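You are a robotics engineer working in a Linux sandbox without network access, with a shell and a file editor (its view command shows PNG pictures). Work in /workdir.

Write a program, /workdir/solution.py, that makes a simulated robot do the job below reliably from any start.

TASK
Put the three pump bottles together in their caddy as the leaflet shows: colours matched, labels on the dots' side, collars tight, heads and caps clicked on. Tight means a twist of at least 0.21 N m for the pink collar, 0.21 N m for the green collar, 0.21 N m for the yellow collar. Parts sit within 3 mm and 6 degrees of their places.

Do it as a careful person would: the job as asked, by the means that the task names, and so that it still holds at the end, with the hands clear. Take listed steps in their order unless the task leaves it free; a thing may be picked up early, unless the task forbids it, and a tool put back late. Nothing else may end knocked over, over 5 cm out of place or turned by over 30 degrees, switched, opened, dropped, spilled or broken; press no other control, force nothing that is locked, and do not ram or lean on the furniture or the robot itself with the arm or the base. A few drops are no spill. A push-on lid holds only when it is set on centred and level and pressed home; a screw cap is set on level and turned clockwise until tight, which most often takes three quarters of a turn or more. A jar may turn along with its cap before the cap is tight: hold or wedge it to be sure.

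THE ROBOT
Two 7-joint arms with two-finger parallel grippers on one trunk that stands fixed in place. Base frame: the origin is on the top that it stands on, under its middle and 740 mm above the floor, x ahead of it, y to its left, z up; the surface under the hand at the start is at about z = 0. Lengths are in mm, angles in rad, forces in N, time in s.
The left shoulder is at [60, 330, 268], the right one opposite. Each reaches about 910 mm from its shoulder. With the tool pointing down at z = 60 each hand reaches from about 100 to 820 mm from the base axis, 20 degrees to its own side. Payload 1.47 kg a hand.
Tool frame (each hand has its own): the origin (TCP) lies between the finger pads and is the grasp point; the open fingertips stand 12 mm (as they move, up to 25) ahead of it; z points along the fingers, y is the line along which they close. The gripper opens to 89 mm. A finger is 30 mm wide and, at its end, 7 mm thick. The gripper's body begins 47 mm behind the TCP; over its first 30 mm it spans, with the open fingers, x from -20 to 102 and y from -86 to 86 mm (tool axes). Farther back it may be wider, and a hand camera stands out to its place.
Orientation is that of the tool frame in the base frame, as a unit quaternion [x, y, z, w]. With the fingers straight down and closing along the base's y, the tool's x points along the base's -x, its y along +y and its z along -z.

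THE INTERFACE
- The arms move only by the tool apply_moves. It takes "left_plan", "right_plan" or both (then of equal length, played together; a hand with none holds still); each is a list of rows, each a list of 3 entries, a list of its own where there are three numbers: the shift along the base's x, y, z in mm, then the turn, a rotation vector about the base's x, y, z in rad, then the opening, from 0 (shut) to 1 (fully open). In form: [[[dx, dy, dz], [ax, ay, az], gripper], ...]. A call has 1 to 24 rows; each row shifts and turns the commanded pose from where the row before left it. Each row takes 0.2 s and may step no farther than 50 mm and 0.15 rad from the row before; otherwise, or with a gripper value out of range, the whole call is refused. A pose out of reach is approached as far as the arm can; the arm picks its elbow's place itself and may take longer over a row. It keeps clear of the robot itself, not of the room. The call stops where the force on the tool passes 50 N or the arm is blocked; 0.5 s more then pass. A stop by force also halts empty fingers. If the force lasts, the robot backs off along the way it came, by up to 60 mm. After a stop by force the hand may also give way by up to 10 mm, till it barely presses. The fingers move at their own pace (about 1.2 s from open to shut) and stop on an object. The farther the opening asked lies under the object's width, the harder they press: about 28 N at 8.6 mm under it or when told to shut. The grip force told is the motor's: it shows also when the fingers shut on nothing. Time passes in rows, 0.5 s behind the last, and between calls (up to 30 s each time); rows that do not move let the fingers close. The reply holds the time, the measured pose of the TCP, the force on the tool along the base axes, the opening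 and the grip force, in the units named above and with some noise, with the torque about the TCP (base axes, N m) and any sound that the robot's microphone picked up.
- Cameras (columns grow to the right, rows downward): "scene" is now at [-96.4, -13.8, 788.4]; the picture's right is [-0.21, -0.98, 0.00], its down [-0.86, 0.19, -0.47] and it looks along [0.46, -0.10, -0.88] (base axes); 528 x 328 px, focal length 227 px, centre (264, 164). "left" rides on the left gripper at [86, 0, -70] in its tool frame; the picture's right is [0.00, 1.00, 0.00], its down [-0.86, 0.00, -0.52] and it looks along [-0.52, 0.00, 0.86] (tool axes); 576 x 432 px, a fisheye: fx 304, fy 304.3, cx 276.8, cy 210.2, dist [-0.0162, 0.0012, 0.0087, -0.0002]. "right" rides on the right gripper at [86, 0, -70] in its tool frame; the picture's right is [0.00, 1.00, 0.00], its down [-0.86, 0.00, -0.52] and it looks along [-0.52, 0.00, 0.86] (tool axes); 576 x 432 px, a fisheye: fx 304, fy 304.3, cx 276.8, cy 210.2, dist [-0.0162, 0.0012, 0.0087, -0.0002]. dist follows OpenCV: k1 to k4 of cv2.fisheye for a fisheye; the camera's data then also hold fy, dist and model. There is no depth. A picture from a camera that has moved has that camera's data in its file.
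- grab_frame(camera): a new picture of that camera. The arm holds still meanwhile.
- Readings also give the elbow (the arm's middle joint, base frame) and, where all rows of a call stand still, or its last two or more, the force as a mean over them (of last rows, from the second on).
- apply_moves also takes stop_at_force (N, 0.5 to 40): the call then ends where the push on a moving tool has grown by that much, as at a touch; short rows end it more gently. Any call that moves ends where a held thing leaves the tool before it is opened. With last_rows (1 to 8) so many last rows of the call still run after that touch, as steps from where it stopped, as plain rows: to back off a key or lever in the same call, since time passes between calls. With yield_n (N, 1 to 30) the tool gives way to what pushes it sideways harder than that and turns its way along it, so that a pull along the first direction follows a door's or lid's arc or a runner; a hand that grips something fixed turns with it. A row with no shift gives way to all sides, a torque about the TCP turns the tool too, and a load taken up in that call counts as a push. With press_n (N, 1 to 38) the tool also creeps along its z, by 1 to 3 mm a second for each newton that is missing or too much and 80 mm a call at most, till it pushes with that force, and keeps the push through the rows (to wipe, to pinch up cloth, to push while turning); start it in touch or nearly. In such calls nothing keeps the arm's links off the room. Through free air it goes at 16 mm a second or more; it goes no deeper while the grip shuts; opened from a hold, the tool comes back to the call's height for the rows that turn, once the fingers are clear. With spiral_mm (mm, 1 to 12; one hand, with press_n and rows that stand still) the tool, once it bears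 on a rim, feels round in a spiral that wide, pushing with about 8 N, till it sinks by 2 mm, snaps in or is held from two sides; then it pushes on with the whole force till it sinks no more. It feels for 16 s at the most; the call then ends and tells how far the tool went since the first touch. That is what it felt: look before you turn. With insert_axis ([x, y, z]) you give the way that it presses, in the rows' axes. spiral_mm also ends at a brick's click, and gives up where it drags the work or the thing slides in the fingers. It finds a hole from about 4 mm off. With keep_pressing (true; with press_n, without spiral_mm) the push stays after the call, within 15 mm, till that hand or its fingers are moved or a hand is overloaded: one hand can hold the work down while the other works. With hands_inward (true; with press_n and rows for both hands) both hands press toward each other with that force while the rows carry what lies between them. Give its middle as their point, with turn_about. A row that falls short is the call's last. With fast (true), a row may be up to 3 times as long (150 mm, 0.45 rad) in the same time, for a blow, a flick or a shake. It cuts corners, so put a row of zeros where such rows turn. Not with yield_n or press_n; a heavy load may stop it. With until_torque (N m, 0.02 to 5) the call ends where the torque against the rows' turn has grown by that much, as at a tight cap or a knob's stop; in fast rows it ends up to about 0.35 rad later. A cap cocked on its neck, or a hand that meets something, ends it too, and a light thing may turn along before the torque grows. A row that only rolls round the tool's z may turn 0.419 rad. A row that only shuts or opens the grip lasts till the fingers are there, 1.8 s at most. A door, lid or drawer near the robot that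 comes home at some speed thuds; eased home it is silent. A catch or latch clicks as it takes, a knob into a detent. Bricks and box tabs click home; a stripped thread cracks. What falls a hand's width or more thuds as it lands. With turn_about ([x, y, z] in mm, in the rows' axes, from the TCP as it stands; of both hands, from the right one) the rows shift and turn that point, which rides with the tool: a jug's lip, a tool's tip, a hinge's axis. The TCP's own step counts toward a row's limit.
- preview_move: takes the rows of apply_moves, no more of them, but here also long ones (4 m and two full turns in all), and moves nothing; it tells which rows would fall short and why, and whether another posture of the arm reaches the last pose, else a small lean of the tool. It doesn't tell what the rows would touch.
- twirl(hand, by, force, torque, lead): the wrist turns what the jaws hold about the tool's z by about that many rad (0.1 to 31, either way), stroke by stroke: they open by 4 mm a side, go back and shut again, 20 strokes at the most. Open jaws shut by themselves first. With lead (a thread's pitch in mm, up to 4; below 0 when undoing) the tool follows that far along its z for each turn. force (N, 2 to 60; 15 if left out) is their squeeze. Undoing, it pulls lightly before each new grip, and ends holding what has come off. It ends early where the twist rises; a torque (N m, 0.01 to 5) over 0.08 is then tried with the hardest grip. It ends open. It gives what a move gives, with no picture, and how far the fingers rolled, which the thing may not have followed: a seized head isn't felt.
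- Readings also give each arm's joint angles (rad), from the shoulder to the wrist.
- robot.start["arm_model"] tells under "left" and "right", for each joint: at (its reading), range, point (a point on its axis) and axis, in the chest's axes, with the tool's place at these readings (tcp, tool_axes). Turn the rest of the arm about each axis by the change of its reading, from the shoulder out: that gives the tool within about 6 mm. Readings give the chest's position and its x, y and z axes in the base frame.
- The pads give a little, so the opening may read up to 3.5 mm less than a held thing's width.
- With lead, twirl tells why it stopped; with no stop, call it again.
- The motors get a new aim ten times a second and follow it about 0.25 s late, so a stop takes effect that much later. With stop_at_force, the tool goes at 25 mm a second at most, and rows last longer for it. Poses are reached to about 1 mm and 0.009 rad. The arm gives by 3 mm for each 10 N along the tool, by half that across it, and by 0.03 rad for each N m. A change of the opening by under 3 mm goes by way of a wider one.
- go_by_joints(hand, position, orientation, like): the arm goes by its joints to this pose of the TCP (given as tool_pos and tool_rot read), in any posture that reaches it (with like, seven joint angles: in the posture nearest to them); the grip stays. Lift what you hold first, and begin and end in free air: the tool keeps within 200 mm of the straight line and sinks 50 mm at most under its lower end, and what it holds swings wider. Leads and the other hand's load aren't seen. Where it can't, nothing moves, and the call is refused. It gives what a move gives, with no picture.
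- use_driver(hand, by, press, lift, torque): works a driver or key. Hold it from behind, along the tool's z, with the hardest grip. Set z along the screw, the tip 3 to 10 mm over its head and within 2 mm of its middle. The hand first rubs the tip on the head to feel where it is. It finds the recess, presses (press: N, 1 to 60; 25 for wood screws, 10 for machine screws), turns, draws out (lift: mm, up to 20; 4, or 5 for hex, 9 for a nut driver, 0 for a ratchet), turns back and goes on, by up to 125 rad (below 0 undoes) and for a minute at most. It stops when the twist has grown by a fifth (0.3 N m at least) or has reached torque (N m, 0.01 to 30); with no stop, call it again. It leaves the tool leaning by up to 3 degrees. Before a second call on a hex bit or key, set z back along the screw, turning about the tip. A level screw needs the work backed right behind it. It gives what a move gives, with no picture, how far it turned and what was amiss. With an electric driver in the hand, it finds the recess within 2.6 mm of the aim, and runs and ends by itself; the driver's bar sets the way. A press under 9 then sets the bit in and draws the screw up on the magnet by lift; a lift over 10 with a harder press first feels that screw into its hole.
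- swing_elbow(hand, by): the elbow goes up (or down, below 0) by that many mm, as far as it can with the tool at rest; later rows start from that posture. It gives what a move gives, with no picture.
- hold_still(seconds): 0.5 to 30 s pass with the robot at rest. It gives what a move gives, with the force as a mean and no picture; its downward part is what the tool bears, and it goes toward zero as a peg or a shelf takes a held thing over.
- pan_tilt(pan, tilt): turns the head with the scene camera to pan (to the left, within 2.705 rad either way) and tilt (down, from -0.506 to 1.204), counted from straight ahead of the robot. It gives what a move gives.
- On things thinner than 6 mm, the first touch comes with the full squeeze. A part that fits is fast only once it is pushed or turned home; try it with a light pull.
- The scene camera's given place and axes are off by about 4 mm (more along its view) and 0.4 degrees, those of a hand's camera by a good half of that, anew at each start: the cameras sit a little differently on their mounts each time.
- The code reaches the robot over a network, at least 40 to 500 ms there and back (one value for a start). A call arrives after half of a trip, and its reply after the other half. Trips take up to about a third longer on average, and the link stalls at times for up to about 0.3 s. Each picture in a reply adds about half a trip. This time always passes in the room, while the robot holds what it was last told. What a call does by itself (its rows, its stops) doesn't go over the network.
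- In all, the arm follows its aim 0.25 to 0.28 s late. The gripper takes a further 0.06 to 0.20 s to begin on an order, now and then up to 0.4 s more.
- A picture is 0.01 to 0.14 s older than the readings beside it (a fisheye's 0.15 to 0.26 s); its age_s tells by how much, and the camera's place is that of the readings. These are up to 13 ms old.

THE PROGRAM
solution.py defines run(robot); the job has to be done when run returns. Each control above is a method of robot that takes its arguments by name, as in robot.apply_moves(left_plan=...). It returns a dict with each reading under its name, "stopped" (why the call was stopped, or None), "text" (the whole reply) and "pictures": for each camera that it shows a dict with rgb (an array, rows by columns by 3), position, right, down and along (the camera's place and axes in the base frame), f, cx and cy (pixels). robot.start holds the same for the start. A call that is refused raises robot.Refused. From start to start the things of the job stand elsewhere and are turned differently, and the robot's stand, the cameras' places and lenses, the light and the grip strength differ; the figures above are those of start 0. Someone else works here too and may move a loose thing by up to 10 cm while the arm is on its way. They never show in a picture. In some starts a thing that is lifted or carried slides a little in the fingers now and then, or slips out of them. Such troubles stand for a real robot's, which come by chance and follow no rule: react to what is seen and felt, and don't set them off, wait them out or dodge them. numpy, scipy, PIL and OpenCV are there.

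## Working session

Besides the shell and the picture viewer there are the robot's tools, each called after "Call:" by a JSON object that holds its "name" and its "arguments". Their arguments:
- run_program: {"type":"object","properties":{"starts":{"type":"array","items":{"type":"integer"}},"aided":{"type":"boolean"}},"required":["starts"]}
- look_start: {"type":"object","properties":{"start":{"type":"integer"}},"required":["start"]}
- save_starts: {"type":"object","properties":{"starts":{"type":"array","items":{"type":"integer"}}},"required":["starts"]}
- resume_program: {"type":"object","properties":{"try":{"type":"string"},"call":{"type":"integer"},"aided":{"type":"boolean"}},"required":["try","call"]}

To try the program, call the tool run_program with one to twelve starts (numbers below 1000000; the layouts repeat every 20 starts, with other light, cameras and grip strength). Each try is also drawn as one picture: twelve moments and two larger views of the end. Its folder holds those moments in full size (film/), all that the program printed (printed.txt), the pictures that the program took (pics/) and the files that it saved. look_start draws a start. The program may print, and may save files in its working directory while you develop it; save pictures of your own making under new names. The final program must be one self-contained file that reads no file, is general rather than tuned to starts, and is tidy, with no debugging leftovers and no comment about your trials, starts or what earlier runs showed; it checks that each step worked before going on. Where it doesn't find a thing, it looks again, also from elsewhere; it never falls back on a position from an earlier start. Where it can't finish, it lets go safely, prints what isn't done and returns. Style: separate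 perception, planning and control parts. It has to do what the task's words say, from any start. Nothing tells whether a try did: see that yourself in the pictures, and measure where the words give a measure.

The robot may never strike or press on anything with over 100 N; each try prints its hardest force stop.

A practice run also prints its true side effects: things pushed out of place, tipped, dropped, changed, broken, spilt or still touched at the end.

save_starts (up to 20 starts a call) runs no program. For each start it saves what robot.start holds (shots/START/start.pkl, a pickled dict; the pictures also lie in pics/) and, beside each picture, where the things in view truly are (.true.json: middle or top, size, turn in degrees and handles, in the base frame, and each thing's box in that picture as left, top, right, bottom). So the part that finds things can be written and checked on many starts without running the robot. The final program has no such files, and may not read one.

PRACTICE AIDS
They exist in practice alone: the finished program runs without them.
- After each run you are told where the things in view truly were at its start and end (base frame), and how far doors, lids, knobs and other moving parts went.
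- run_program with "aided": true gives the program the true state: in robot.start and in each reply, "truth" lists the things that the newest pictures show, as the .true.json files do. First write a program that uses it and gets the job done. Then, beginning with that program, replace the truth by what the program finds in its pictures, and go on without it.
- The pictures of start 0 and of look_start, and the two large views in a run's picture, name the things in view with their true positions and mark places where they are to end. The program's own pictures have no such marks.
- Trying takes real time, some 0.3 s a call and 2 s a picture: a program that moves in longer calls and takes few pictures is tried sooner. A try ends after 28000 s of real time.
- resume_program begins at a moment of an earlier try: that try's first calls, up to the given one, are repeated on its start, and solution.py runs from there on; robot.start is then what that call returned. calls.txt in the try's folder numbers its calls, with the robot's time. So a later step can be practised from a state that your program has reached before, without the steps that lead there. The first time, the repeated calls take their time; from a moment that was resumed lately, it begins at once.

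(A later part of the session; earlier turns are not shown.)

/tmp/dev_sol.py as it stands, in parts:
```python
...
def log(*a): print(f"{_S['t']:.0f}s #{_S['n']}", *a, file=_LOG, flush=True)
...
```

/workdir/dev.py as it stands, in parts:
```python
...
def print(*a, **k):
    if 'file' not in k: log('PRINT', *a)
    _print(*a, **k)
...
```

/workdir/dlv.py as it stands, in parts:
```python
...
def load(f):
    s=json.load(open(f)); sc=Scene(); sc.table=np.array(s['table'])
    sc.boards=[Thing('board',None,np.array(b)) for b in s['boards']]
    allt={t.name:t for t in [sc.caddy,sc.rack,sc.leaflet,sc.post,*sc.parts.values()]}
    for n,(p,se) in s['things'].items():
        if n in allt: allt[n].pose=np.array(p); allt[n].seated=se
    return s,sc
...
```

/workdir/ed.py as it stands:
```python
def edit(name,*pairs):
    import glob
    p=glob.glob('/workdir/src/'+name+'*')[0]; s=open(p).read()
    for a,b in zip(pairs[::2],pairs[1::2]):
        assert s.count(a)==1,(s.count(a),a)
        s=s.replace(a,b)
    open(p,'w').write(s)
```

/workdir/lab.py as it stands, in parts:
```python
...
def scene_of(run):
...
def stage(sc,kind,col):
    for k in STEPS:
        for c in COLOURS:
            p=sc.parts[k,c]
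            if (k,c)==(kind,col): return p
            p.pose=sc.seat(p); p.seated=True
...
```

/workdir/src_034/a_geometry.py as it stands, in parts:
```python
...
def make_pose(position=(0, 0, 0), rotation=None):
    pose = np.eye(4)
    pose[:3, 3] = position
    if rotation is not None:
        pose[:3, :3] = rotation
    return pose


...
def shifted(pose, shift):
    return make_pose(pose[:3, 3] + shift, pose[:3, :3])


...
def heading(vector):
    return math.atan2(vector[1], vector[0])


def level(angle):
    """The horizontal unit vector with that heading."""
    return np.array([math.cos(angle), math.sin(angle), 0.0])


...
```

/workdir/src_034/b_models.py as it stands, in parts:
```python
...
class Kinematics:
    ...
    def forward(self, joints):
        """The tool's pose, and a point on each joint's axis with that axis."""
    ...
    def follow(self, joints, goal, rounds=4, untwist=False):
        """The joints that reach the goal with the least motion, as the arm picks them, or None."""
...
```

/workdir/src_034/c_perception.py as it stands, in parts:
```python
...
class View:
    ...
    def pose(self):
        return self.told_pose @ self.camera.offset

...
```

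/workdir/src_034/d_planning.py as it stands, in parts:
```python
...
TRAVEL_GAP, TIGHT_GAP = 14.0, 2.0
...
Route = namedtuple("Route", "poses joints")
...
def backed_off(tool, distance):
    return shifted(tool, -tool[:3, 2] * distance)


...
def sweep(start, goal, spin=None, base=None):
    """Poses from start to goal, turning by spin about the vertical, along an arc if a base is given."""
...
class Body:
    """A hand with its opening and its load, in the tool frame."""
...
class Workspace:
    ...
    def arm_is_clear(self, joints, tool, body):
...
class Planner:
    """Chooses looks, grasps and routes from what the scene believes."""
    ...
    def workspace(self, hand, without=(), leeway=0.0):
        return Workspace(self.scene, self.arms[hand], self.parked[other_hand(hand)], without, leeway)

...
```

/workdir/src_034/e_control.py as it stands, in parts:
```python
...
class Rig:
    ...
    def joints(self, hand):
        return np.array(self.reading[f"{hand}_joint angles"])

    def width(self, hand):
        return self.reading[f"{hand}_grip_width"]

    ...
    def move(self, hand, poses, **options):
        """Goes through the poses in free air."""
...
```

View /workdir/v/z2a.png

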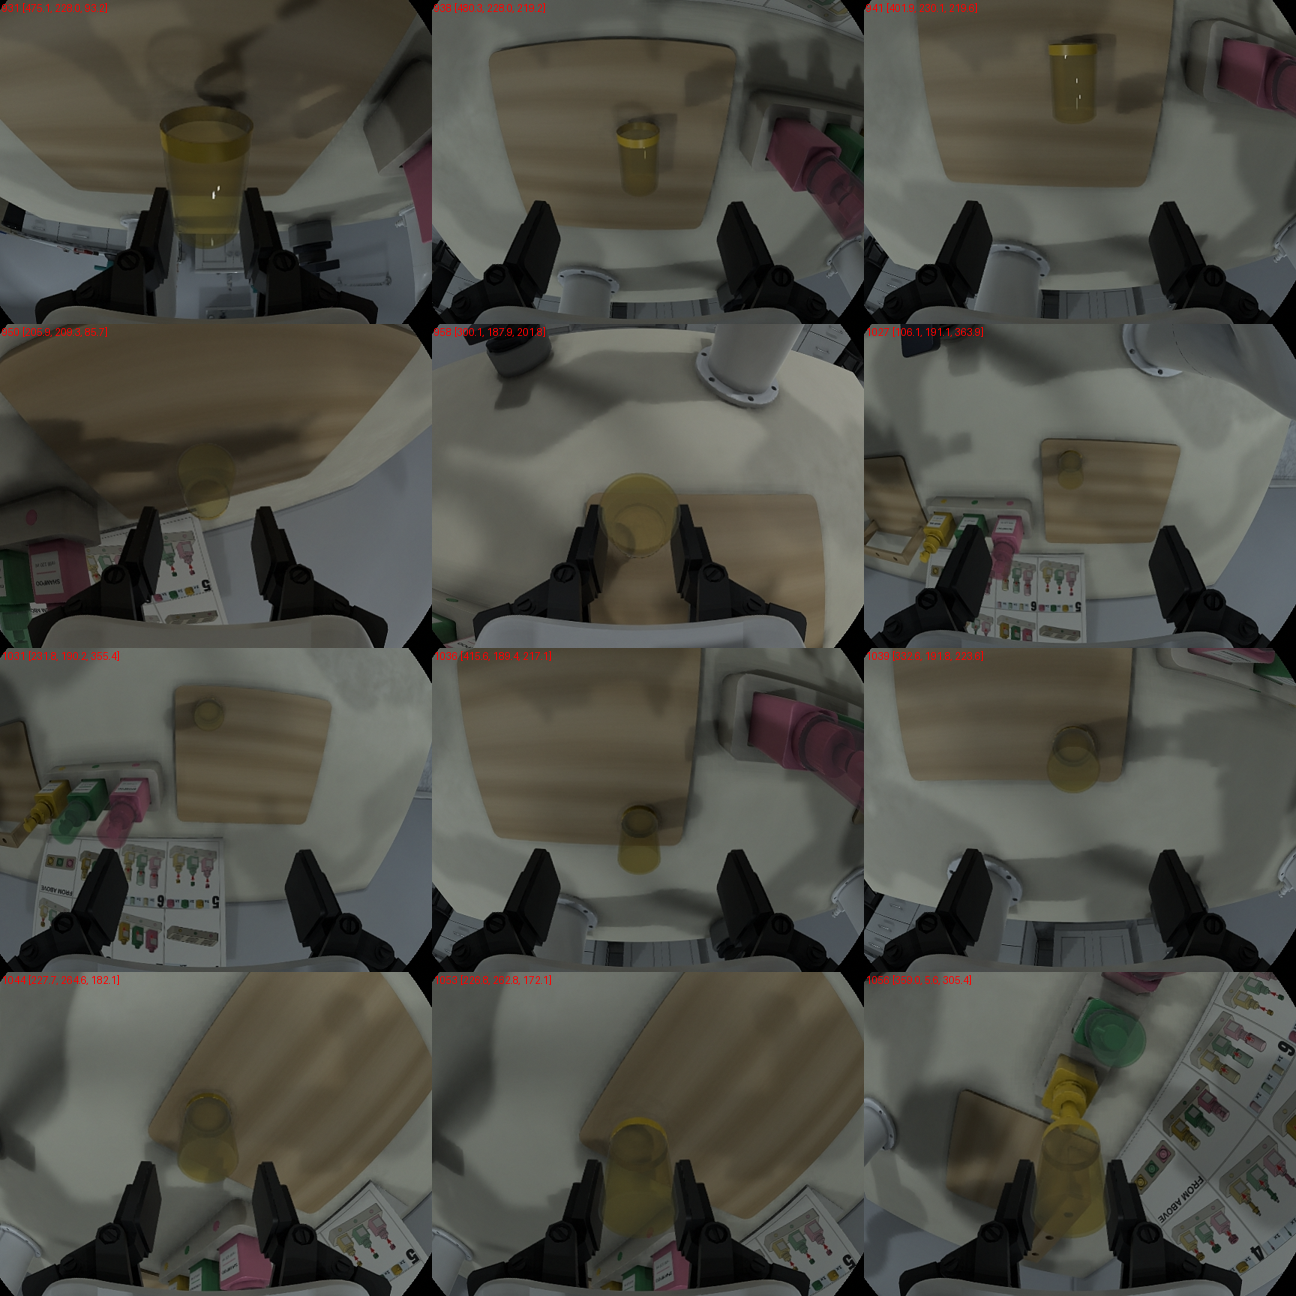

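```bash
cd /workdir; cat > solution.py <<'EOF'
import pickle
def run(robot):
    print(robot.start['text'])
    pickle.dump({k: v for k, v in robot.start.items() if k != 'pictures'}, open('state.pkl', 'wb'))
EOF
sed -n 60,230p src/a_geometry.py
```

```text
def turned(pose, vector, pivot):
    """The pose turned by a rotation vector about a point."""
    rotation = turn(vector)
    return make_pose(pivot + rotation @ (pose[:3, 3] - pivot), rotation @ pose[:3, :3])


def difference(goal, start):
    """The shift and the rotation vector that lead from start to goal."""
    return goal[:3, 3] - start[:3, 3], turn_vector(goal[:3, :3] @ start[:3, :3].T)


def norm(vectors):
    return np.sqrt(np.square(vectors).sum(-1))


def unit(vectors):
    return vectors / (norm(vectors)[..., None] + 1e-12)


def wrap(angle):
    return (angle + math.pi) % TAU - math.pi


def heading(vector):
    return math.atan2(vector[1], vector[0])


def level(angle):
    """The horizontal unit vector with that heading."""
    return np.array([math.cos(angle), math.sin(angle), 0.0])


def tilt_of(pose):
    """The angle between the pose's z axis and the vertical."""
    return math.acos(np.clip(pose[2, 2], -1, 1))


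def circle(count):
    return np.arange(count) * TAU / count


def ring(radius, z, count=16):
    return np.array([radius * level(angle) + z * Z for angle in circle(count)])


def lattice(xs, ys, zs):
    """All combinations of the coordinates, as an array indexed by x, y, z."""
    return np.stack(np.meshgrid(xs, ys, zs, indexing="ij"), -1).astype(float)


def axes_along(z_axis):
    """A rotation matrix whose z axis points along the vector."""
    z_axis = unit(z_axis)
    x_axis = unit(np.cross(Y if abs(z_axis[1]) < 0.9 else X, z_axis))
    return np.column_stack([x_axis, np.cross(z_axis, x_axis), z_axis])


class Block:
    """A prism with rounded upright edges: a box, a cylinder or anything between."""

    def __init__(self, frame, half, radius=0.0, white=False):
        self.frame, self.half, self.radius, self.white = frame, np.array(half, float), radius, white

    def corners(self):
        return self.vertices(4)

    def section(self, per_corner=7):
        """The corners of the cross-section, in order."""
        corners = []
        for quarter, signs in enumerate([(1, 1), (-1, 1), (-1, -1), (1, -1)]):
            for angle in (quarter + np.linspace(0, 1, per_corner if self.radius else 1)) * TAU / 4:
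                corners.append(signs * (self.half[:2] - self.radius) + self.radius * level(angle)[:2])
        return np.array(corners)

    def vertices(self, per_corner=7):
        section = self.section(per_corner)
        ends = [np.column_stack([section, np.full(len(section), z)]) for z in (-self.half[2], self.half[2])]
        return to_outer(self.frame, np.vstack(ends))

    def surface(self, spacing):
        """Points that cover the block's faces and edges."""
        steps = [np.linspace(-half, half, math.ceil(2 * half / spacing) + 1) for half in self.half]
        points = lattice(*steps).reshape(-1, 3)
        points = points[(abs(points) >= self.half - 1e-6).any(1)]
        if self.radius:
            core = np.clip(points[:, :2], self.radius - self.half[:2], self.half[:2] - self.radius)
            out = points[:, :2] - core
            points[:, :2] = core + out * np.minimum(1, self.radius / (norm(out) + 1e-9))[:, None]
        return to_outer(self.frame, points)


def box(xs, ys, zs, radius=0.0, frame=np.eye(4)):
    low, high = np.sort([xs, ys, zs], axis=1).T
    return Block(frame @ make_pose((low + high) / 2), (high - low) / 2, radius)


def rod(start, end, radius, white=False):
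    start, end = np.array(start, float), np.array(end, float)
    frame = make_pose((start + end) / 2, axes_along(end - start))
    return Block(frame, (radius, radius, norm(end - start) / 2), radius, white)


def disc(radius, bottom, top, white=False):
    return rod(bottom * Z, top * Z, radius, white)


class Solid:
    """A set of blocks, packed for distance and line-of-sight tests."""

    SLABS = np.array([level(angle) for angle in circle(12)[:6]] + [Z])

    def __init__(self, frames, halves, radii):
        self.frames, self.halves, self.radii = frames, halves, radii

    @classmethod
    def of(cls, blocks):
        return cls(np.array([block.frame for block in blocks]).reshape(-1, 4, 4),
                   np.array([block.half for block in blocks]).reshape(-1, 3),
                   np.array([block.radius for block in blocks], float))

    @classmethod
    def union(cls, solids):
        solids = [NOTHING] + list(solids)
        return cls(np.concatenate([solid.frames for solid in solids]),
                   np.concatenate([solid.halves for solid in solids]),
                   np.concatenate([solid.radii for solid in solids]))

    def at(self, pose):
        return Solid(pose @ self.frames, self.halves, self.radii)

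    def only(self, choice):
        return Solid(self.frames[choice], self.halves[choice], self.radii[choice])

    def distance(self, points):
        """The signed distance of each point from the nearest block."""
        if not len(self.radii):
            return np.full(len(points), np.inf)
        out = abs((points - self.frames[:, None, :3, 3]) @ self.frames[:, :3, :3]) - self.halves[:, None]
        radii = self.radii[:, None]
        x, y, z = out[..., 0] + radii, out[..., 1] + radii, out[..., 2]
        side = np.hypot(np.maximum(x, 0), np.maximum(y, 0)) + np.minimum(np.maximum(x, y), 0) - radii
        return (np.hypot(np.maximum(side, 0), np.maximum(z, 0)) + np.minimum(np.maximum(side, z), 0)).min(0)

    def first_hit(self, eye, points, grow=0.0):
        """Where the sight line to each point first meets a block: 0 at the eye, 1 at the point."""
        rays = points - eye
        misses = np.full(len(points), np.inf)
        if not len(points) or not len(self.radii):
            return misses
        middle = unit(rays.mean(0))
        spread = math.acos(np.clip((unit(rays) @ middle).min(), -1, 1))
        towards = self.frames[:, :3, 3] - eye
        sizes = (norm(self.halves) + abs(grow)) / norm(towards)
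        sizes = np.where(sizes < 1, np.arcsin(np.minimum(sizes, 1)), math.pi)
        near = self.only(np.arccos(np.clip(unit(towards) @ middle, -1, 1)) < spread + sizes)
        if not len(near.radii):
            return misses
        rounding = near.radii[:, None] * [1, 1, 0]
        extents = (near.halves - rounding) @ abs(self.SLABS.T) + near.radii[:, None] * (1 - self.SLABS[:, 2])
        normals = near.frames[:, :3, :3] @ self.SLABS.T
        offsets = (near.frames[:, None, :3, 3] - eye) @ normals
        rates = 1 / (rays @ normals + 1e-9)
        middles, spans = offsets * rates, (extents[:, None] + grow) * abs(rates)
        enter, leave = (middles - spans).max(2), (middles + spans).min(2)
        return np.where((enter < leave) & (leave > 0), enter, np.inf).min(0)


NOTHING = Solid.of([])
```

Call:
{"name": "resume_program", "arguments": {"try": "036_start261", "call": 904, "aided": true}}

```text
start 261: the program ran to its end; ended at 1712 s after 0 calls; force stops 0; side effects: none; picture: runs/037_start261/film.png
truly, at the start (base frame, mm): bottle caddy middle [395.0, 0.0, 20.0], turned -90.0 degrees; pink bottle middle [410.0, 166.0, 61.0], turned 162.0 degrees; pink pump middle [463.0, -360.0, 83.0], turned -90.0 degrees; green bottle middle [583.0, 348.0, 53.0], turned 5.0 degrees; green pump middle [463.0, -220.0, 83.0], turned -90.0 degrees; yellow bottle middle [262.0, 448.0, 53.0], turned -180.0 degrees; yellow pump middle [463.0, -290.0, 83.0], turned -90.0 degrees; pink collar middle [252.0, 16.0, 9.0], turned -23.0 degrees; pink pump head middle [338.0, -331.0, 16.0], turned -174.0 degrees; pink travel cap middle [253.0, -53.0, 32.0], turned 155.0 degrees; green collar middle [180.0, -366.0, 9.0], turned 179.0 degrees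; green pump head middle [464.0, -13.0, 8.0], turned -58.0 degrees; green travel cap middle [122.0, 122.0, 32.0], turned 36.0 degrees; yellow collar middle [260.0, -296.0, 17.0], turned -101.0 degrees; yellow pump head middle [367.0, -287.0, 16.0], turned -118.0 degrees; yellow travel cap middle [194.0, 317.0, 19.0], turned 88.0 degrees
truly, at the end (base frame, mm): bottle caddy middle [395.0, 0.0, 20.0], turned -90.0 degrees; pink bottle middle [395.0, 75.0, 63.0], turned -90.0 degrees; pink pump middle [395.0, 76.0, 82.0], turned -83.0 degrees; green bottle middle [395.0, 0.0, 63.0], turned -90.0 degrees; green pump middle [395.0, 0.0, 82.0], turned -100.0 degrees; yellow bottle middle [395.0, -74.0, 63.0], turned -89.0 degrees; yellow pump middle [395.0, -74.0, 82.0], turned -94.0 degrees; pink collar middle [395.0, 75.0, 112.0], turned -44.0 degrees; pink pump head middle [392.0, 76.0, 144.0], turned -90.0 degrees; pink travel cap middle [395.0, 75.0, 126.0], turned 150.0 degrees; green collar middle [395.0, 0.0, 112.0], turned 167.0 degrees; green pump head middle [392.0, 0.0, 144.0], turned -90.0 degrees; green travel cap middle [395.0, 0.0, 126.0], turned 62.0 degrees; yellow collar middle [395.0, -74.0, 112.0], turned -114.0 degrees; yellow pump head middle [392.0, -74.0, 144.0], turned -89.0 degrees; yellow travel cap middle [274.0, 191.0, 40.0], turned 116.0 degrees
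time_s: 1711.9
left_tool_pos: [300.1, 560.5, 345.0]
left_tool_rot: [0.931, -0.364, 0.001, -0.002]
left_wrist_force: [-0.5, -0.8, 0.6]
left_moment: [0.04, 0.0, 0.02]
left_grip_width: 88.6
left_finger_force: 0.0
left_joint angles: [-0.677, -0.496, -0.066, 2.171, -0.031, 1.463, -1.477]
left_elbow: [-17.0, 271.2, 554.3]
right_tool_pos: [353.1, 187.5, 104.7]
right_tool_rot: [0.002, 0.897, 0.0, -0.443]
right_wrist_force: [0.2, 0.2, -0.6]
right_moment: [0.02, 0.02, 0.0]
right_grip_width: 52.3
right_finger_force: 0.1
right_joint angles: [0.661, 1.382, 0.614, 0.431, 0.134, 1.962, -2.138]
right_elbow: [273.2, -125.5, 281.2]
right hand out of reach, approached as far as the arm can: row 1 (row 1: the arm is stretched; short by 30.0 mm and 0.0 rad)
right joints allow a turn about the tool's z of: [5.236, -1.047]
chest position: [0.2, -0.0, 267.9]
chest axes: [[1.0, 0.0, 0.0], [0.0, 1.0, 0.0], [0.0, 0.0, 1.0]]
head pan, tilt: [0.141, 1.038]
```

```bash
cd /workdir; cp final_034.py solution.py; sed -n 125,231p src/b_models.py; cat lab.py; cat y3.py; ls runs/037_start261
```

```text
def finger_angle(opening):
    return math.asin((opening / 2 - 9) / 55)


def tip_reach(opening):
    """How far the fingertips stand ahead of the tool's origin."""
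    return 55 * math.cos(finger_angle(opening)) - 29.9


def finger_blocks(opening):
    """The fingers and their knuckles, in the tool frame."""
    inner, tip, angle = opening / 2, tip_reach(opening), finger_angle(opening) + 0.42
    knuckle = np.array([35 + 50 * math.sin(angle), -91 + 50 * math.cos(angle)])
    blocks = []
    for side in (-1, 1):
        blocks.append(box((-15, 15), (side * inner, side * (inner + 9)), (tip - 8, tip)))
        blocks.append(box((-15, 15), (side * inner, side * (inner + 12.5)), (tip - 46, tip - 8)))
        for start, end in (((inner + 11, tip - 46), knuckle), ((35, -91), knuckle)):
            ends = np.array([[0, side * start[0], start[1]], [0, side * end[0], end[1]]])
            along = unit(ends[1] - ends[0])
            frame = make_pose(ends.mean(0), np.column_stack([X, np.cross(along, X), along]))
            blocks.append(Block(frame, (17, 9, norm(ends[1] - ends[0]) / 2 + 7)))
    return blocks


class Kinematics:
    """One arm's joints, as a product of turns about their axes."""

    LINK_RADIUS = 52.0

    def __init__(self, model, chest):
        self.zero = np.array(model["at"])
        self.limits = np.array(model["range"])
        self.limits[3, 1] += 0.1  # with its elbow folded shut, the arm gains a little by swinging it aside
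        self.points = to_outer(chest, model["point"])
        self.axes = unit(np.array(model["axis"]) @ chest[:3, :3].T)
        tool_axes = Rotation.from_matrix(np.array(model["tool_axes"]).T).as_matrix()
        self.tool = chest @ make_pose(model["tcp"], tool_axes)
        self.base = self.points[0] * [1, 1, 0]
        self.cross = np.cross(np.eye(3), self.axes[:, None])

    def forward(self, joints):
        """The tool's pose, and a point on each joint's axis with that axis."""
        angles = (joints - self.zero)[:, None, None]
        turns = np.eye(3) + np.sin(angles) * self.cross + (1 - np.cos(angles)) * (self.cross @ self.cross)
        links = np.tile(np.eye(4), (7, 1, 1))
        links[:, :3, :3] = turns
        links[:, :3, 3] = self.points - (turns @ self.points[:, :, None])[..., 0]
        for index in range(1, 7):
            links[index] = links[index - 1] @ links[index]
        points = (links[:, :3, :3] @ self.points[:, :, None])[..., 0] + links[:, :3, 3]
        return links[6] @ self.tool, points, (links[:, :3, :3] @ self.axes[:, :, None])[..., 0]

    def follow(self, joints, goal, rounds=4, untwist=False):
        """The joints that reach the goal with the least motion, as the arm picks them, or None."""
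        joints = np.array(joints, float)
        for _ in range(rounds + 1):
            tool, points, axes = self.forward(joints)
            shift, rotation = difference(goal, tool)
            error = np.concatenate([shift / 300, rotation])
            twist = np.zeros(7)
            twist[2] = -0.5 * joints[2] * untwist
            if norm(error) < 0.003 and abs(twist[2]) < 0.02:
                return joints
            levers = (tool[:3, 3] - points) / 300
            speeds = axes[:, [1, 2, 0]] * levers[:, [2, 0, 1]] - axes[:, [2, 0, 1]] * levers[:, [1, 2, 0]]
            jacobian = np.hstack([speeds, axes]).T
            error = error * min(1, 0.4 / (norm(error) + 1e-9)) - jacobian @ twist
            joints += twist + jacobian.T @ np.linalg.solve(jacobian @ jacobian.T + 1e-4 * np.eye(6), error)
        return None

    def natural(self, goal):
        """The joints for a pose with the tool pointing down and the elbow up, or None."""
        bearing = heading(goal[:3, 3] - self.base)
        roll = wrap(bearing - heading(goal[:3, 0]))
        joints = self.follow([bearing * self.axes[0, 2], 0, 0, 2, 0, 1.3, roll], goal, 25, untwist=True)
        if joints is None:
            return None
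        joints[6] = wrap(joints[6])
        return joints if self.slack(joints) > 0.1 else None

    def slack(self, joints):
        """How far the joints are from their nearest limit."""
        return min((joints - self.limits[:, 0]).min(), (self.limits[:, 1] - joints).min())

    def spine(self, joints):
        """Points along the middle of the arm, from its foot to above the wrist."""
        tool, points, _ = self.forward(joints)
        return np.array([self.base, points[1], points[3], points[5], to_outer(tool, -Z * 240)])

    def blocks(self, joints):
        spine = self.spine(joints)
        links = [rod(start, end, self.LINK_RADIUS) for start, end in zip(spine, spine[1:])]
        return links + [rod(self.base, self.base + Z * 14, 64)]

    def foot_room(self):
        """The room round the arm's foot that the robot keeps its hands out of."""
        tiers = [(0, 0, 14, 67), (18, 14, 24, 58), (18, 24, 95, 67), (0, 95, 330, 76)]
        return [rod(self.base + [ahead, 0, bottom], self.base + [ahead, 0, top], radius)
                for ahead, bottom, top, radius in tiers]

    def room(self, joints):
        """The room round the whole arm that the robot keeps the other arm out of."""
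        spine = self.spine(joints)
        links = [rod(start, end, 100) for start, end in zip(spine[1:], spine[2:])]
        return self.foot_room() + [rod(self.base + Z * 195, self.base + Z * 340, 133)] + links
from top import *
import json,glob
def picview(sc,run,n,width=89):
    f=glob.glob(f'{run}/pics/{n:03d}_*.png')[0]; p=json.load(open(f[:-3]+'json')); p['rgb']=cv2.imread(f)[...,::-1]
    h='left' if 'left' in f.split('/')[-1] else 'right'
    T=make_pose(p['position'],Rotation.from_matrix(np.column_stack([p['right'],p['down'],p['along']])).as_matrix())@inverse(CAMERA_MOUNT)
    m=[l for l in open(run+'/calls.log') if l.startswith(f'{n-1} ')]
    if m: width=float(m[0].split(' w ')[1].split()[0])
    pl=Planner(sc,KIN); o=other_hand(h); q=KIN[h].natural(T)
    S=[Solid.of(finger_blocks(width)).at(T),Solid.of(KIN[o].blocks(KIN[o].natural(pl.parks[o]))),Body(89).solid.at(pl.parks[o])]+([Solid.of(KIN[h].blocks(q))] if q is not None else [])
    v=sc.add_view(h,p,Solid.union(S)); v.name=n; v.tool=T; return v
def picnums(run): return [n for n in sorted(int(f.split('/')[-1].split('_')[0]) for f in glob.glob(run+'/pics/*.png')) if n>0 and glob.glob(f'{run}/pics/{n:03d}_[lr]*.png')]
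def surveyed(run,n=16):
    sc=Scene()
    for k in picnums(run)[:n]: picview(sc,run,k)
    sc.learn_table_colour(); return sc
import functools,ast,re
@functools.lru_cache(None)
def _maps(run):
    g=[int(l.split()[0]) for l in open(run+'/calls.txt') if 'grab_frame' in l]
    W={}
    for l in open(run+'/calls.log'):
        if ' w ' in l: W[int(l.split()[0])]=float(l.split(' w ')[1].split()[0])
    return g,picnums(run),W
def byview(sc,run,k,load=None):
    g,p,W=_maps(run); n=p[k]
    f=glob.glob(f'{run}/pics/{n:03d}_*.png')[0]; pic=json.load(open(f[:-3]+'json')); pic['rgb']=cv2.imread(f)[...,::-1]
    h='left' if 'left' in f.split('/')[-1] else 'right'
    T=make_pose(pic['position'],Rotation.from_matrix(np.column_stack([pic['right'],pic['down'],pic['along']])).as_matrix())@inverse(CAMERA_MOUNT)
    pl=Planner(sc,KIN); o=other_hand(h); q=KIN[h].natural(T)
    S=[Solid.of(finger_blocks(W.get(g[k]-1,89))).at(T),Solid.of(KIN[o].blocks(KIN[o].natural(pl.parks[o]))),Body(89).solid.at(pl.parks[o])]+([Solid.of(KIN[h].blocks(q))] if q is not None else [])
    v=sc.add_view(h,pic,Solid.union(S)); v.name=k; v.tool=T; v.call=g[k]; return v
def viewof(run,call): return int(np.searchsorted(_maps(run)[0],call,'right'))-1
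def scene_of(run):
    f='/tmp/u_'+run.split('/')[-1]+'.pkl'
    if os.path.exists(f):
        sc=pickle.load(open(f,'rb'))
        for t in [sc.caddy,sc.rack,sc.leaflet,sc.post,*sc.boards,*sc.parts.values()]: t.shape=SHAPES[t.kind]
        return sc
    sc=Scene()
    for k in range(16): byview(sc,run,k)
    sc.find_furniture(); sc.find_parts()
    for k in range(16,24): byview(sc,run,k)
    sc.calibrate(); sc.orient_caddy(); pickle.dump(sc,open(f,'wb')); return sc
def stage(sc,kind,col):
    for k in STEPS:
        for c in COLOURS:
            p=sc.parts[k,c]
            if (k,c)==(kind,col): return p
            p.pose=sc.seat(p); p.seated=True
def whole(v,text=''):
    im=np.clip(v.image[...,::-1]*1.4,0,255).astype(np.uint8); cv2.putText(im,f'{v.name} #{v.call} {text}',(3,14),0,.5,(0,255,255)); return im
from lab import *
sc=pickle.load(open('/tmp/y230.pkl','rb'))
for t in [sc.caddy,sc.rack,sc.leaflet,sc.post,*sc.boards,*sc.parts.values()]: t.shape=SHAPES[t.kind]
p=sc.parts['head','yellow']; pl=Planner(sc,KIN); base=p.pose; rng=np.random.default_rng(0)
for k in range(10):
    p.pose=shifted(turned(base,Z*rng.normal(0,0.08),p.at(base).middle),[*rng.normal(0,1.0,2),0])
    t=time.time(); a=pl.grasp(p); b=pl.tight_grasp(p)
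    print(p.middle,round(np.degrees(heading(p.pose[:3,2]))),a is not None,b and (b[0],round(b[1].opening),round(np.degrees(tool_tilt(b[1].attitude)))),round(time.time()-t))
calls.txt
film
film.png
printed.txt
solution.py
state.pkl
```

```bash
cd /workdir; python3 - <<'EOF'
import re,glob,numpy as np
rows=[]
for f in sorted(glob.glob('runs/03[34]_*/log.txt')):
    for l in open(f):
        m=re.search(r'seat_offset (\w+) head \[\s*(\S+)\s+(\S+)\s+(\S+)\s*\].*yaw([+-]\d+)',l)
        if m: rows.append((f[5:17],m[1],float(m[4]),-int(m[5])))
        elif 'TURNED' in l: rows.append((f[5:17],'TURNED',0,0))
for r in rows: print(r[0][-3:],r[1][:3],r[2],r[3],end=' | ')
a=np.array([r[2:] for r in rows if r[1]!='TURNED']); print(); print('meas sd',a[:,0].std(),'true sd',a[:,1].std(),'err',(a[:,0]-a[:,1]).mean(),(a[:,0]-a[:,1]).std(), np.polyfit(a[:,1],a[:,0],1))
EOF
grep -B3 -A6 "fell short" runs/02[0-6]_*/log.txt runs/033_*/log.txt | cut -c1-170 | head -70
```

```text
224 pin 1.5 1 | 224 gre 1.0 2 | 224 yel 1.2 1 | 225 pin -0.3 0 | 225 gre -0.2 -1 | 225 yel -0.3 0 | 226 pin 0.2 0 | 226 gre 0.5 0 | 226 yel 0.1 -1 | 227 pin -2.0 0 | 227 gre -2.8 0 | 227 yel -0.1 -1 | 228 pin 1.4 1 | 228 gre -0.4 -1 | 228 yel -0.2 0 | 229 pin 1.0 0 | 229 gre -0.2 0 | 229 yel -0.1 0 | 230 pin -0.1 0 | 230 gre -0.3 0 | 231 pin 0.2 1 | 231 gre -0.0 -1 | 231 yel 1.7 2 | 232 pin 0.5 0 | 232 gre 1.0 1 | 232 yel -0.1 -1 | 233 pin -0.3 -1 | 233 gre -0.2 0 | 233 yel 4.8 5 | 233 TUR 0 0 | 233 yel -0.5 0 | 234 pin -1.0 0 | 234 gre -0.5 -2 | 234 yel 0.0 0 | 237 pin -1.1 -1 | 237 gre -1.1 -1 | 237 yel -2.4 -3 | 230 pin -0.9 -1 | 230 gre 0.5 0 | 230 yel -0.1 0 | 250 pin 0.6 -1 | 250 gre 0.1 -1 | 250 yel -0.5 -2 | 270 pin 0.6 0 | 270 gre -0.3 -1 | 270 yel -2.8 -4 | 
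meas sd 1.223017922806601 true sd 1.3480667456091644 err 0.18 0.8476372389701203 [0.7138587  0.11641304]
runs/021_start131/log.txt-542s #330 update yellow bottle q0.77 lead0.88 since70 err[-0.8 -0.7  0.3] tilt 0+0 yaw-1 
runs/021_start131/log.txt-542s #330 grasp yellow bottle left tilt0>seat open60 
runs/021_start131/log.txt-558s #339 pick w46.0 err[-0.6 -0.6  0.3] tilt 0+0 yaw-1 
runs/021_start131/log.txt:563s #340 SETBACK the arm fell short
runs/021_start131/log.txt-574s #344 fit_hold v77 d[-0.5  0.7 -0.1] [ 0.1  0.6 -0.1] err[ 0.4 -1.3  0.4] tilt 0+1 yaw+0 
runs/021_start131/log.txt-579s #347   feel 3.0 touch h-1.6 off [-0.8 -0.6] 
runs/021_start131/log.txt-585s #355 update yellow bottle q0.89 lead0.89 since78 err[ 0.2 -1.1  0.1] tilt 0+0 yaw+0 
runs/021_start131/log.txt-585s #355 grasp yellow bottle right tilt0>seat open60 
runs/021_start131/log.txt-612s #367 pick w45.8 err[ 0.2 -0.8  0.2] tilt 0+0 yaw-0 
runs/021_start131/log.txt-621s #372 fit_hold v81 d[-0.6  0.3 -0.3] [ 0.1 -0.1 -0. ] err[-0.5 -0.1  0. ] tilt 0+0 yaw-0 
--
runs/021_start138/log.txt-1049s #556 update pink cap q0.89 lead0.37 since0 err[-0.8 -0.3 -0. ] tilt 0+0 
runs/021_start138/log.txt-1049s #556 grasp pink cap left tilt0>seat open53 
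runs/021_start138/log.txt-1068s #566 pick w38.8 err[-0.7 -0.1 -0.2] tilt 0+0 
runs/021_start138/log.txt:1074s #568 SETBACK the arm fell short
runs/021_start138/log.txt-1080s #572 fit_hold v106 d[-0.1  0.  -0.2] [-0.3  0.8 -0. ] err[-1.4 -0.6  0. ] tilt 1+0 
runs/021_start138/log.txt-1104s #588 update pink cap q0.84 lead0.33 since107 err[-0.1  0.  -0. ] tilt 0+0 
runs/021_start138/log.txt-1104s #588 grasp pink cap right tilt0>seat open53 
runs/021_start138/log.txt-1113s #595 pick w37.8 err[-0.8  0.2  0.3] tilt 0+0 
runs/021_start138/log.txt-1118s #599 fit_hold v110 d[-0.8 -0.  -0.5] [-0.1  0.8  0. ] err[-0.9 -1.  -0.1] tilt 0+1 
runs/021_start138/log.txt-1120s #602 fit_hold v111 d[ 0.1 -0.  -0. ] [ 0.1 -0.1 -0.1] err[-0.2 -0.4 -0. ] tilt 0+1 
--
runs/021_start138/log.txt-1267s #705 TRUTH MOVE pink pump [312.0, -190.0, 123.0] -76.0 3 -> [167.0, -159.0, 183.0] -108.0 4
runs/021_start138/log.txt-1267s #705 TRUTH MOVE pink collar [313.0, -190.0, 153.0] -30.0 3 -> [165.0, -161.0, 213.0] -62.0 4
runs/021_start138/log.txt-1267s #705 TRUTH MOVE pink pump head [318.0, -190.0, 185.0] 93.0 2 -> [167.0, -164.0, 245.0] 61.0 4
runs/021_start138/log.txt:1267s #705 SETBACK the arm fell short
runs/021_start138/log.txt-1270s #706 TRUTH MOVE pink bottle [167.0, -158.0, 163.0] 62.0 4 -> [310.0, -190.0, 104.0] 94.0 2
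runs/021_start138/log.txt-1270s #706 TRUTH MOVE pink pump [167.0, -159.0, 183.0] -108.0 4 -> [311.0, -189.0, 123.0] -76.0 2
runs/021_start138/log.txt-1270s #706 TRUTH MOVE pink collar [165.0, -161.0, 213.0] -62.0 4 -> [312.0, -190.0, 153.0] -30.0 2
runs/021_start138/log.txt-1270s #706 TRUTH MOVE pink pump head [167.0, -164.0, 245.0] 61.0 4 -> [316.0, -189.0, 186.0] 93.0 2
runs/021_start138/log.txt-1271s #708 fit_hold v124 d[-1.2  0.  -0.5] [0.2 0.3 0.1] err[-0.6 -2.3 -0.5] tilt 2+3 
runs/021_start138/log.txt-1274s #710 TRUTH MOVE pink bottle [311.0, -190.0, 104.0] 94.0 2 -> [313.0, -191.0, 57.0] 94.0 2
--
runs/033_start231/log.txt-626s #352 fit_hold v81 d[-0.4  0.7 -0.1] [-0.1  0.5 -0. ] err[ 0.3 -0.3  0.3] tilt 0+1 yaw-1 
runs/033_start231/log.txt-626s #352   holdq bottle 0.64
runs/033_start231/log.txt-626s #352 pick w46.0 err[ 0.3 -0.3  0.3] tilt 0+1 yaw-1 
runs/033_start231/log.txt:631s #353 SETBACK the arm fell short
runs/033_start231/log.txt:631s #353 PRINT Setback with the yellow bottle: the arm fell short.
runs/033_start231/log.txt-645s #357 fit_hold v82 d[-0.   0.1 -0. ] [ 0.   0.2 -0.2] err[ 0.3 -0.5  0.1] tilt 1-1 yaw+0 
runs/033_start231/log.txt-645s #357   holdq bottle 0.63
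runs/033_start231/log.txt-650s #360   feel 3.0 touch h-1.6 off [ 0.3 -0.2] 
runs/033_start231/log.txt-659s #368 update yellow bottle q0.86 lead0.91 since83 err[-0.9 -0.4  0.2] tilt 0+0 yaw+0 
runs/033_start231/log.txt-659s #368 grasp yellow bottle right tilt0>seat open60 
runs/033_start231/log.txt-688s #382 fit_hold v86 d[-0.5  0.  -0.2] [-0.2 -0.2 -0.2] err[-0.9 -1.   0.4] tilt 0+0 yaw+1 
```

```bash
cd /workdir; grep -h -B1 "out of reach" runs/02[1-6]_*/calls.log runs/03[34]_*/calls.log | cut -c1-420 | tail -30; cat mc.py; ls /tmp/*.pkl | head -40
```

```text
339 558.3 apply l 1x[ 0.  0. 35.]  [242.7, 160.5, 118.7] y-1.06 t0.00 F [-1.1, 0.1, -0.7] M [0.01, -0.03, 0.0] w 46.0   held [-0.5  0.1 23.7] 0
340 562.6 apply l 19x[ -75.5 -323.7   95.7]  [168.1, -164.9, 254.9] y-1.85 t0.01 F [-0.4, 0.2, 0.1] M [0.03, -0.02, 0.0] w 46.0 {'left hand out of reach, approached as far as the arm can': 'row 18 (row 18: the arm would meet the other arm; short by 4.0 mm and 0.0 rad)'}  held [-0.1 -0.3 23.9] 1
--
567 1073.1 apply l 24x[-310.8 -489.3  197.1]  [183.8, -135.9, 295.3] y-2.04 t0.01 F [-0.5, -0.2, -0.5] M [0.01, -0.02, -0.01] w 38.8   held [ 1.1 -0.3 29.3] 0
568 1074.4 apply l 5x[-18.3 -28.8 -56. ]  [165.1, -163.7, 252.5] y-2.06 t0.00 F [1.1, 0.2, -0.1] M [0.01, 0.0, 0.01] w 38.8 {'left hand out of reach, approached as far as the arm can': 'row 4 (row 4: the arm would meet the other arm; short by 14.0 mm and 0.0 rad)'}  held [ 1.1  0.4 29.5] 0
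--
704 1264.3 apply l 2x[ 0.  0. 50.]  [315.6, -190.5, 195.1] y-1.52 t0.09 F [-0.2, -1.0, -1.9] M [0.02, -0.01, 0.03] w 38.1   held [ 2.7  0.  29. ] 3
705 1267.3 apply l 13x[-151.3   27.7   43.2]  [163.5, -163.5, 255.2] y-2.07 t0.01 F [-0.6, 1.2, -0.8] M [0.04, 0.04, 0.01] w 38.1 {'left hand out of reach, approached as far as the arm can': 'row 12 (row 12: the arm would meet the other arm; short by 16.0 mm and 0.0 rad)'}  held [ 3.   0.3 29.2] 4
--
351 626.1 apply l 1x[0. 0. 0.]  [243.2, 157.5, 118.2] y-1.06 t0.01 F [0.4, 0.2, -1.4] M [-0.01, 0.01, -0.02] w 46.0   held [-0.2 -0.3 23.2] 0
353 631.4 apply l 20x[ -76.5 -319.8   95.8]  [166.2, -161.7, 248.7] y-1.85 t0.01 F [-0.9, -0.6, -0.1] M [0.0, 0.04, 0.0] w 46.0 {'left hand out of reach, approached as far as the arm can': 'row 20 (row 20: the arm would meet the other arm; short by 36.0 mm and 0.0 rad)'}  held [-0.1 -0.1 22.7] 0
# Monte-Carlo: a part lies or stands at a random place, at the stage at which it is needed
from t7 import *
def random_case(seed):
    rng=np.random.default_rng(seed); s=rng.choice([100,101,102,103,104,105,106,107,110,111,112,113,117,119]); k=rng.choice(STEPS); c=rng.choice(COLOURS)
    sc,pl,p=upto(s,k,c); mode=rng.choice(['up','lie','lie','down'] if k in('collar','head','cap') else ['lie'] if k=='pump' else ['up','lie'])
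    others=Solid.union([t.solid for t in sc.things([p])]+[Solid.of(K.blocks(K.zero)).only([0,-1]) for K in KIN.values()]); boards=Solid.union(b.solid for b in sc.boards)
    while True:
        xy=np.array([rng.uniform(50,sc.table[1,0]-120),rng.uniform(sc.table[0,1]+150,sc.table[1,1]-150),0])
        if rng.random()<.5: xy=sc.caddy.pose[:3,3]+[*rng.normal(0,110,2),0]
        R=turn(Z*rng.uniform(0,TAU))@turn(X*{'up':0,'lie':math.pi/2,'down':math.pi}[mode])@turn(Z*(rng.uniform(-1.8,1.8)+math.pi if k=='head' and mode=='lie' else rng.integers(4)*TAU/4))
        if k=='pump': R=turn(Z*rng.uniform(0,TAU))@turn(X*(math.pi/2-0.09))
        V=p.shape.vertices@R.T; T=make_pose(xy-R@p.shape.middle*[1,1,0]-Z*V[:,2].min(),R); C=to_outer(T,p.shape.cloud)
        d=boards.distance(C*[1,1,0]+Z*4)
        if d.min()<0:
            if d.max()>0: continue
            T=shifted(T,Z*8); C=C+Z*8
        gap=others.distance(C).min()
        if gap>0.5 and 40<xy[0]<sc.table[1,0]-100: break
    p.pose=T; return s,sc,pl,p,mode,gap
if __name__=='__main__':
  for seed in (range(int(sys.argv[1]),int(sys.argv[2])) if sys.argv[1].isdigit() else [int(x) for x in open(sys.argv[1]).read().split()][int(sys.argv[2])::2]):
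    s,sc,pl,p,mode,gap=random_case(seed); out=[]; t=time.time(); m=p.middle
    near=min(sc.things([p]),key=lambda t:t.solid.distance(p.cloud).min()).name
    ok=simulate(sc,pl,p,out)
    print(seed,s,'OK' if ok else 'FAIL',p.kind,mode,m.round(),'gap %.0f'%gap,near,'r%.0f'%min(norm((m-K.base)[:2]) for K in KIN.values()),'%.0fs'%(time.time()-t),len(out),'' if ok else out,flush=True)
/tmp/bottleset.pkl
/tmp/capset.pkl
/tmp/collarset.pkl
/tmp/headset.pkl
/tmp/pumpset.pkl
/tmp/pv.pkl
/tmp/pv2.pkl
/tmp/pv3.pkl
/tmp/sc100.pkl
/tmp/sc101.pkl
/tmp/sc102.pkl
/tmp/sc103.pkl
/tmp/sc104.pkl
/tmp/sc105.pkl
/tmp/sc106.pkl
/tmp/sc107.pkl
/tmp/sc110.pkl
/tmp/sc111.pkl
/tmp/sc112.pkl
/tmp/sc113.pkl
/tmp/sc117.pkl
/tmp/sc119.pkl
/tmp/u110.pkl
/tmp/u_019_start108.pkl
/tmp/u_019_start109.pkl
/tmp/u_019_start110.pkl
/tmp/u_019_start111.pkl
/tmp/u_019_start113.pkl
/tmp/u_019_start114.pkl
/tmp/u_019_start116.pkl
/tmp/u_019_start118.pkl
/tmp/u_020_start120.pkl
/tmp/u_020_start121.pkl
/tmp/u_020_start122.pkl
/tmp/u_020_start123.pkl
/tmp/u_020_start124.pkl
/tmp/u_020_start125.pkl
/tmp/u_020_start126.pkl
/tmp/u_020_start127.pkl
/tmp/u_020_start132.pkl
```

```bash
cd /workdir; cat > z1.py <<'EOF'
from ed import edit
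edit('d_', '''    def reaches(self, goal, body):
''', '''    def way_up(self, joints, tool, body):
        """The route from the tool to its entry; where the arm is stretched or cramped, after a step aside."""
        entry, inward = self.entry(tool), heading(self.arm.base - tool[:3, 3])
        route = self.route(joints, tool, entry, body)
        if route is not None:
            return route
        gap = min(self.gap(tool, body) - 1, TRAVEL_GAP)
        for length, rise, veer in itertools.product((20, 45, 80), (25, 0, 55), (0, 0.9, -0.9, math.pi)):
            step = length * level(inward + veer) + rise * Z
            aside = shifted(tool, step)
            eased = self.arm.follow(joints, aside, 12)
            if self.arm_is_clear(eased, aside, body) and all(self.gap(shifted(tool, step * share), body) > gap
                                                             for share in np.linspace(0.1, 1, 10)):
                route = self.route(eased, aside, entry, body)
                if route is not None:
                    return Route(sweep(tool, aside) + [aside] + route.poses, route.joints)
        return None

    def reaches(self, goal, body):
''')
edit('e_', '''        route = space.route(rig.joints(hand), tool, entry, Body(rig.width(hand)))
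        if route is not None:
            rig.move(hand, route.poses)
''', '''        route = space.way_up(rig.joints(hand), tool, Body(rig.width(hand)))
        if route is not None:
            rig.move(hand, route.poses)
''')
edit('f_', '3.5, 0.09, 0.05', '3.5, 0.09, 0.04')
EOF
python3 z1.py; touch runs/036_start261/calls.log; cat > z3.py <<'EOF'
from lab import *
run='runs/036_start261'
sc=scene_of(run)
p=stage(sc,'cap','yellow'); p.pose=make_pose([274,191,8])
st=pickle.load(open('runs/037_start261/state.pkl','rb'))
print(sc.caddy.pose[:3,3],[b.pose[:3,3] for b in sc.boards],sc.leaflet.pose[:3,3])
pl=Planner(sc,KIN); sp=pl.workspace('right')
tool=make_pose(st['right_tool_pos'],Rotation.from_quat(st['right_tool_rot']).as_matrix()); q=np.array(st['right_joint angles']); body=Body(52.3)
print('fk err',KIN['right'].forward(q)[0][:3,3]-tool[:3,3])
for back in (0,-8,-16,-24,-30):
    T=backed_off(tool,back); j=KIN['right'].follow(q,T,20)
    t=time.time(); r=sp.route(j,T,sp.entry(T),body); w=sp.way_up(j,T,body)
    print(back,T[:3,3],j,'gap',sp.gap(T,body),r is not None,w and ([x[:3,3].round() for x in w.poses[:5]],len(w.poses)),round(time.time()-t,1))
EOF
python3 z3.py; cat t7.py
```

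```text
[394.8   -0.41  -0.16] [array([ 374.57, -287.73,    0.06]), array([357.9 , 263.05,   0.65])] [518.16  12.86   0.  ]
fk err [ 0.6  -0.74 -0.25]
0 [353.1 187.5 104.7] [ 0.66  1.38  0.61  0.44  0.13  1.96 -2.14] gap 13.704872235002377 False None 0.1
-8 [346.75 187.51  99.84] [ 0.61  1.28  0.59  0.65  0.16  1.85 -2.16] gap 13.69719887884707 False None 0.2
-16 [340.4  187.53  94.97] [ 0.59  1.25  0.58  0.74  0.18  1.8  -2.17] gap 13.686148591230669 False ([array([321., 184., 120.]), array([321., 184., 120.]), array([321., 184., 149.]), array([321., 184., 178.]), array([321., 184., 207.])], 21) 0.2
-24 [334.04 187.54  90.11] [ 0.58  1.22  0.59  0.81  0.17  1.76 -2.18] gap 14.43718152475251 False ([array([314., 184., 115.]), array([314., 184., 115.]), array([314., 184., 145.]), array([314., 184., 175.]), array([314., 184., 205.])], 21) 0.2
-30 [329.28 187.55  86.46] [ 0.56  1.21  0.61  0.86  0.16  1.73 -2.18] gap 15.73197294016683 True ([array([329., 188., 121.]), array([329., 188., 156.]), array([329., 188., 190.]), array([329., 188., 225.]), array([329., 188., 225.])], 19) 0.2
from t6 import *
def upto(s,kind,col):
    sc=clean(load(s)); pl=Planner(sc,KIN)
    for k in STEPS:
        for c in COLOURS:
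            p=sc.parts[k,c]
            if (k,c)==(kind,col): return sc,pl,p
            p.pose=sc.seat(p); p.seated=True
def why(sc,pl,p,n=12):
    rows=[]
    for cost,g in grasp_candidates(p):
        T=p.pose@inverse(g.hold)
        for h in HANDS:
            if norm((p.middle-KIN[h].base)[:2])>REACH: continue
            sp=SP.setdefault((id(sc),h),None) or pl.workspace(h,[p]); SP[id(sc),h]=sp
            reach=abs(to_outer(g.hold,p.shape.cloud)[:,1]).max(); b=Body(2*reach+7)
            rows.append((sp.gap(T,b),h,T,g,b,sp))
    rows.sort(key=lambda r:-r[0]); bulk=p.shape.cloud[p.shape.solid.only([0]).distance(p.shape.cloud)<.1]
    for gap,h,T,g,b,sp in rows[:n]:
        P=to_outer(T,b.probes); print(h,'gap %.1f robot %.1f tilt %.0f'%(gap,sp.robot.distance(P).min(),np.degrees(tool_tilt(T))),'self %.1f'%Body(g.width).distance(inverse(g.hold),bulk),'reach',sp.reaches(T,b),'back',[round(sp.gap(backed_off(T,k),b),1) for k in (25,55)],'closing',g.hold[1,:3])
    return rows
SP={}
if __name__=='__main__':
    sc,pl,p=upto(105,'head','yellow'); print(p.pose); rows=why(sc,pl,p)
    cv2.imwrite('v/a.png',top(sc,(150,-200),420,700,[(rows[0][2],30)]))
```

```bash
cd /workdir; cat >> z3.py <<'EOF'
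T=tool; joints=q; entry=sp.entry(T); inward=heading(sp.arm.base-T[:3,3])
for length, rise, veer in itertools.product((20, 45, 80), (25, 0, 55), (0, 0.9, -0.9)):
    step = length * level(inward + veer) + rise * Z; a=shifted(T,step); e=sp.arm.follow(joints,a,12)
    print(length,rise,veer,None if e is None else round(e[3],2),sp.arm_is_clear(e,a,body),round(min(sp.gap(shifted(T,step*s),body) for s in np.linspace(.1,1,10)),1), e is not None and sp.route(e,a,entry,body) is not None)
EOF
python3 z3.py | tail -27
```

```text
20 25 0 0.87 True -2.4 True
20 25 0.9 0.68 True -1.0 False
20 25 -0.9 0.84 True 11.4 True
20 0 0 0.89 True -2.6 True
20 0 0.9 0.7 True -3.1 False
20 0 -0.9 0.85 True 11.4 True
20 55 0 0.84 True 3.7 True
20 55 0.9 0.61 True 6.0 False
20 55 -0.9 0.8 True 11.9 True
45 25 0 None False -9.0 False
45 25 0.9 0.82 True -9.0 False
45 25 -0.9 1.05 True 11.4 True
45 0 0 None False -8.9 False
45 0 0.9 0.84 True -9.0 False
45 0 -0.9 None False 11.4 False
45 55 0 None False -3.8 False
45 55 0.9 0.79 True -1.1 False
45 55 -0.9 None False 11.4 False
80 25 0 None False -9.0 False
80 25 0.9 None False -9.0 False
80 25 -0.9 None False 11.4 False
80 0 0 None False -25.0 False
80 0 0.9 0.93 False -9.0 False
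80 0 -0.9 None False 8.1 False
80 55 0 None False -8.2 False
80 55 0.9 6.16 False -8.9 False
80 55 -0.9 None False 11.4 False
```

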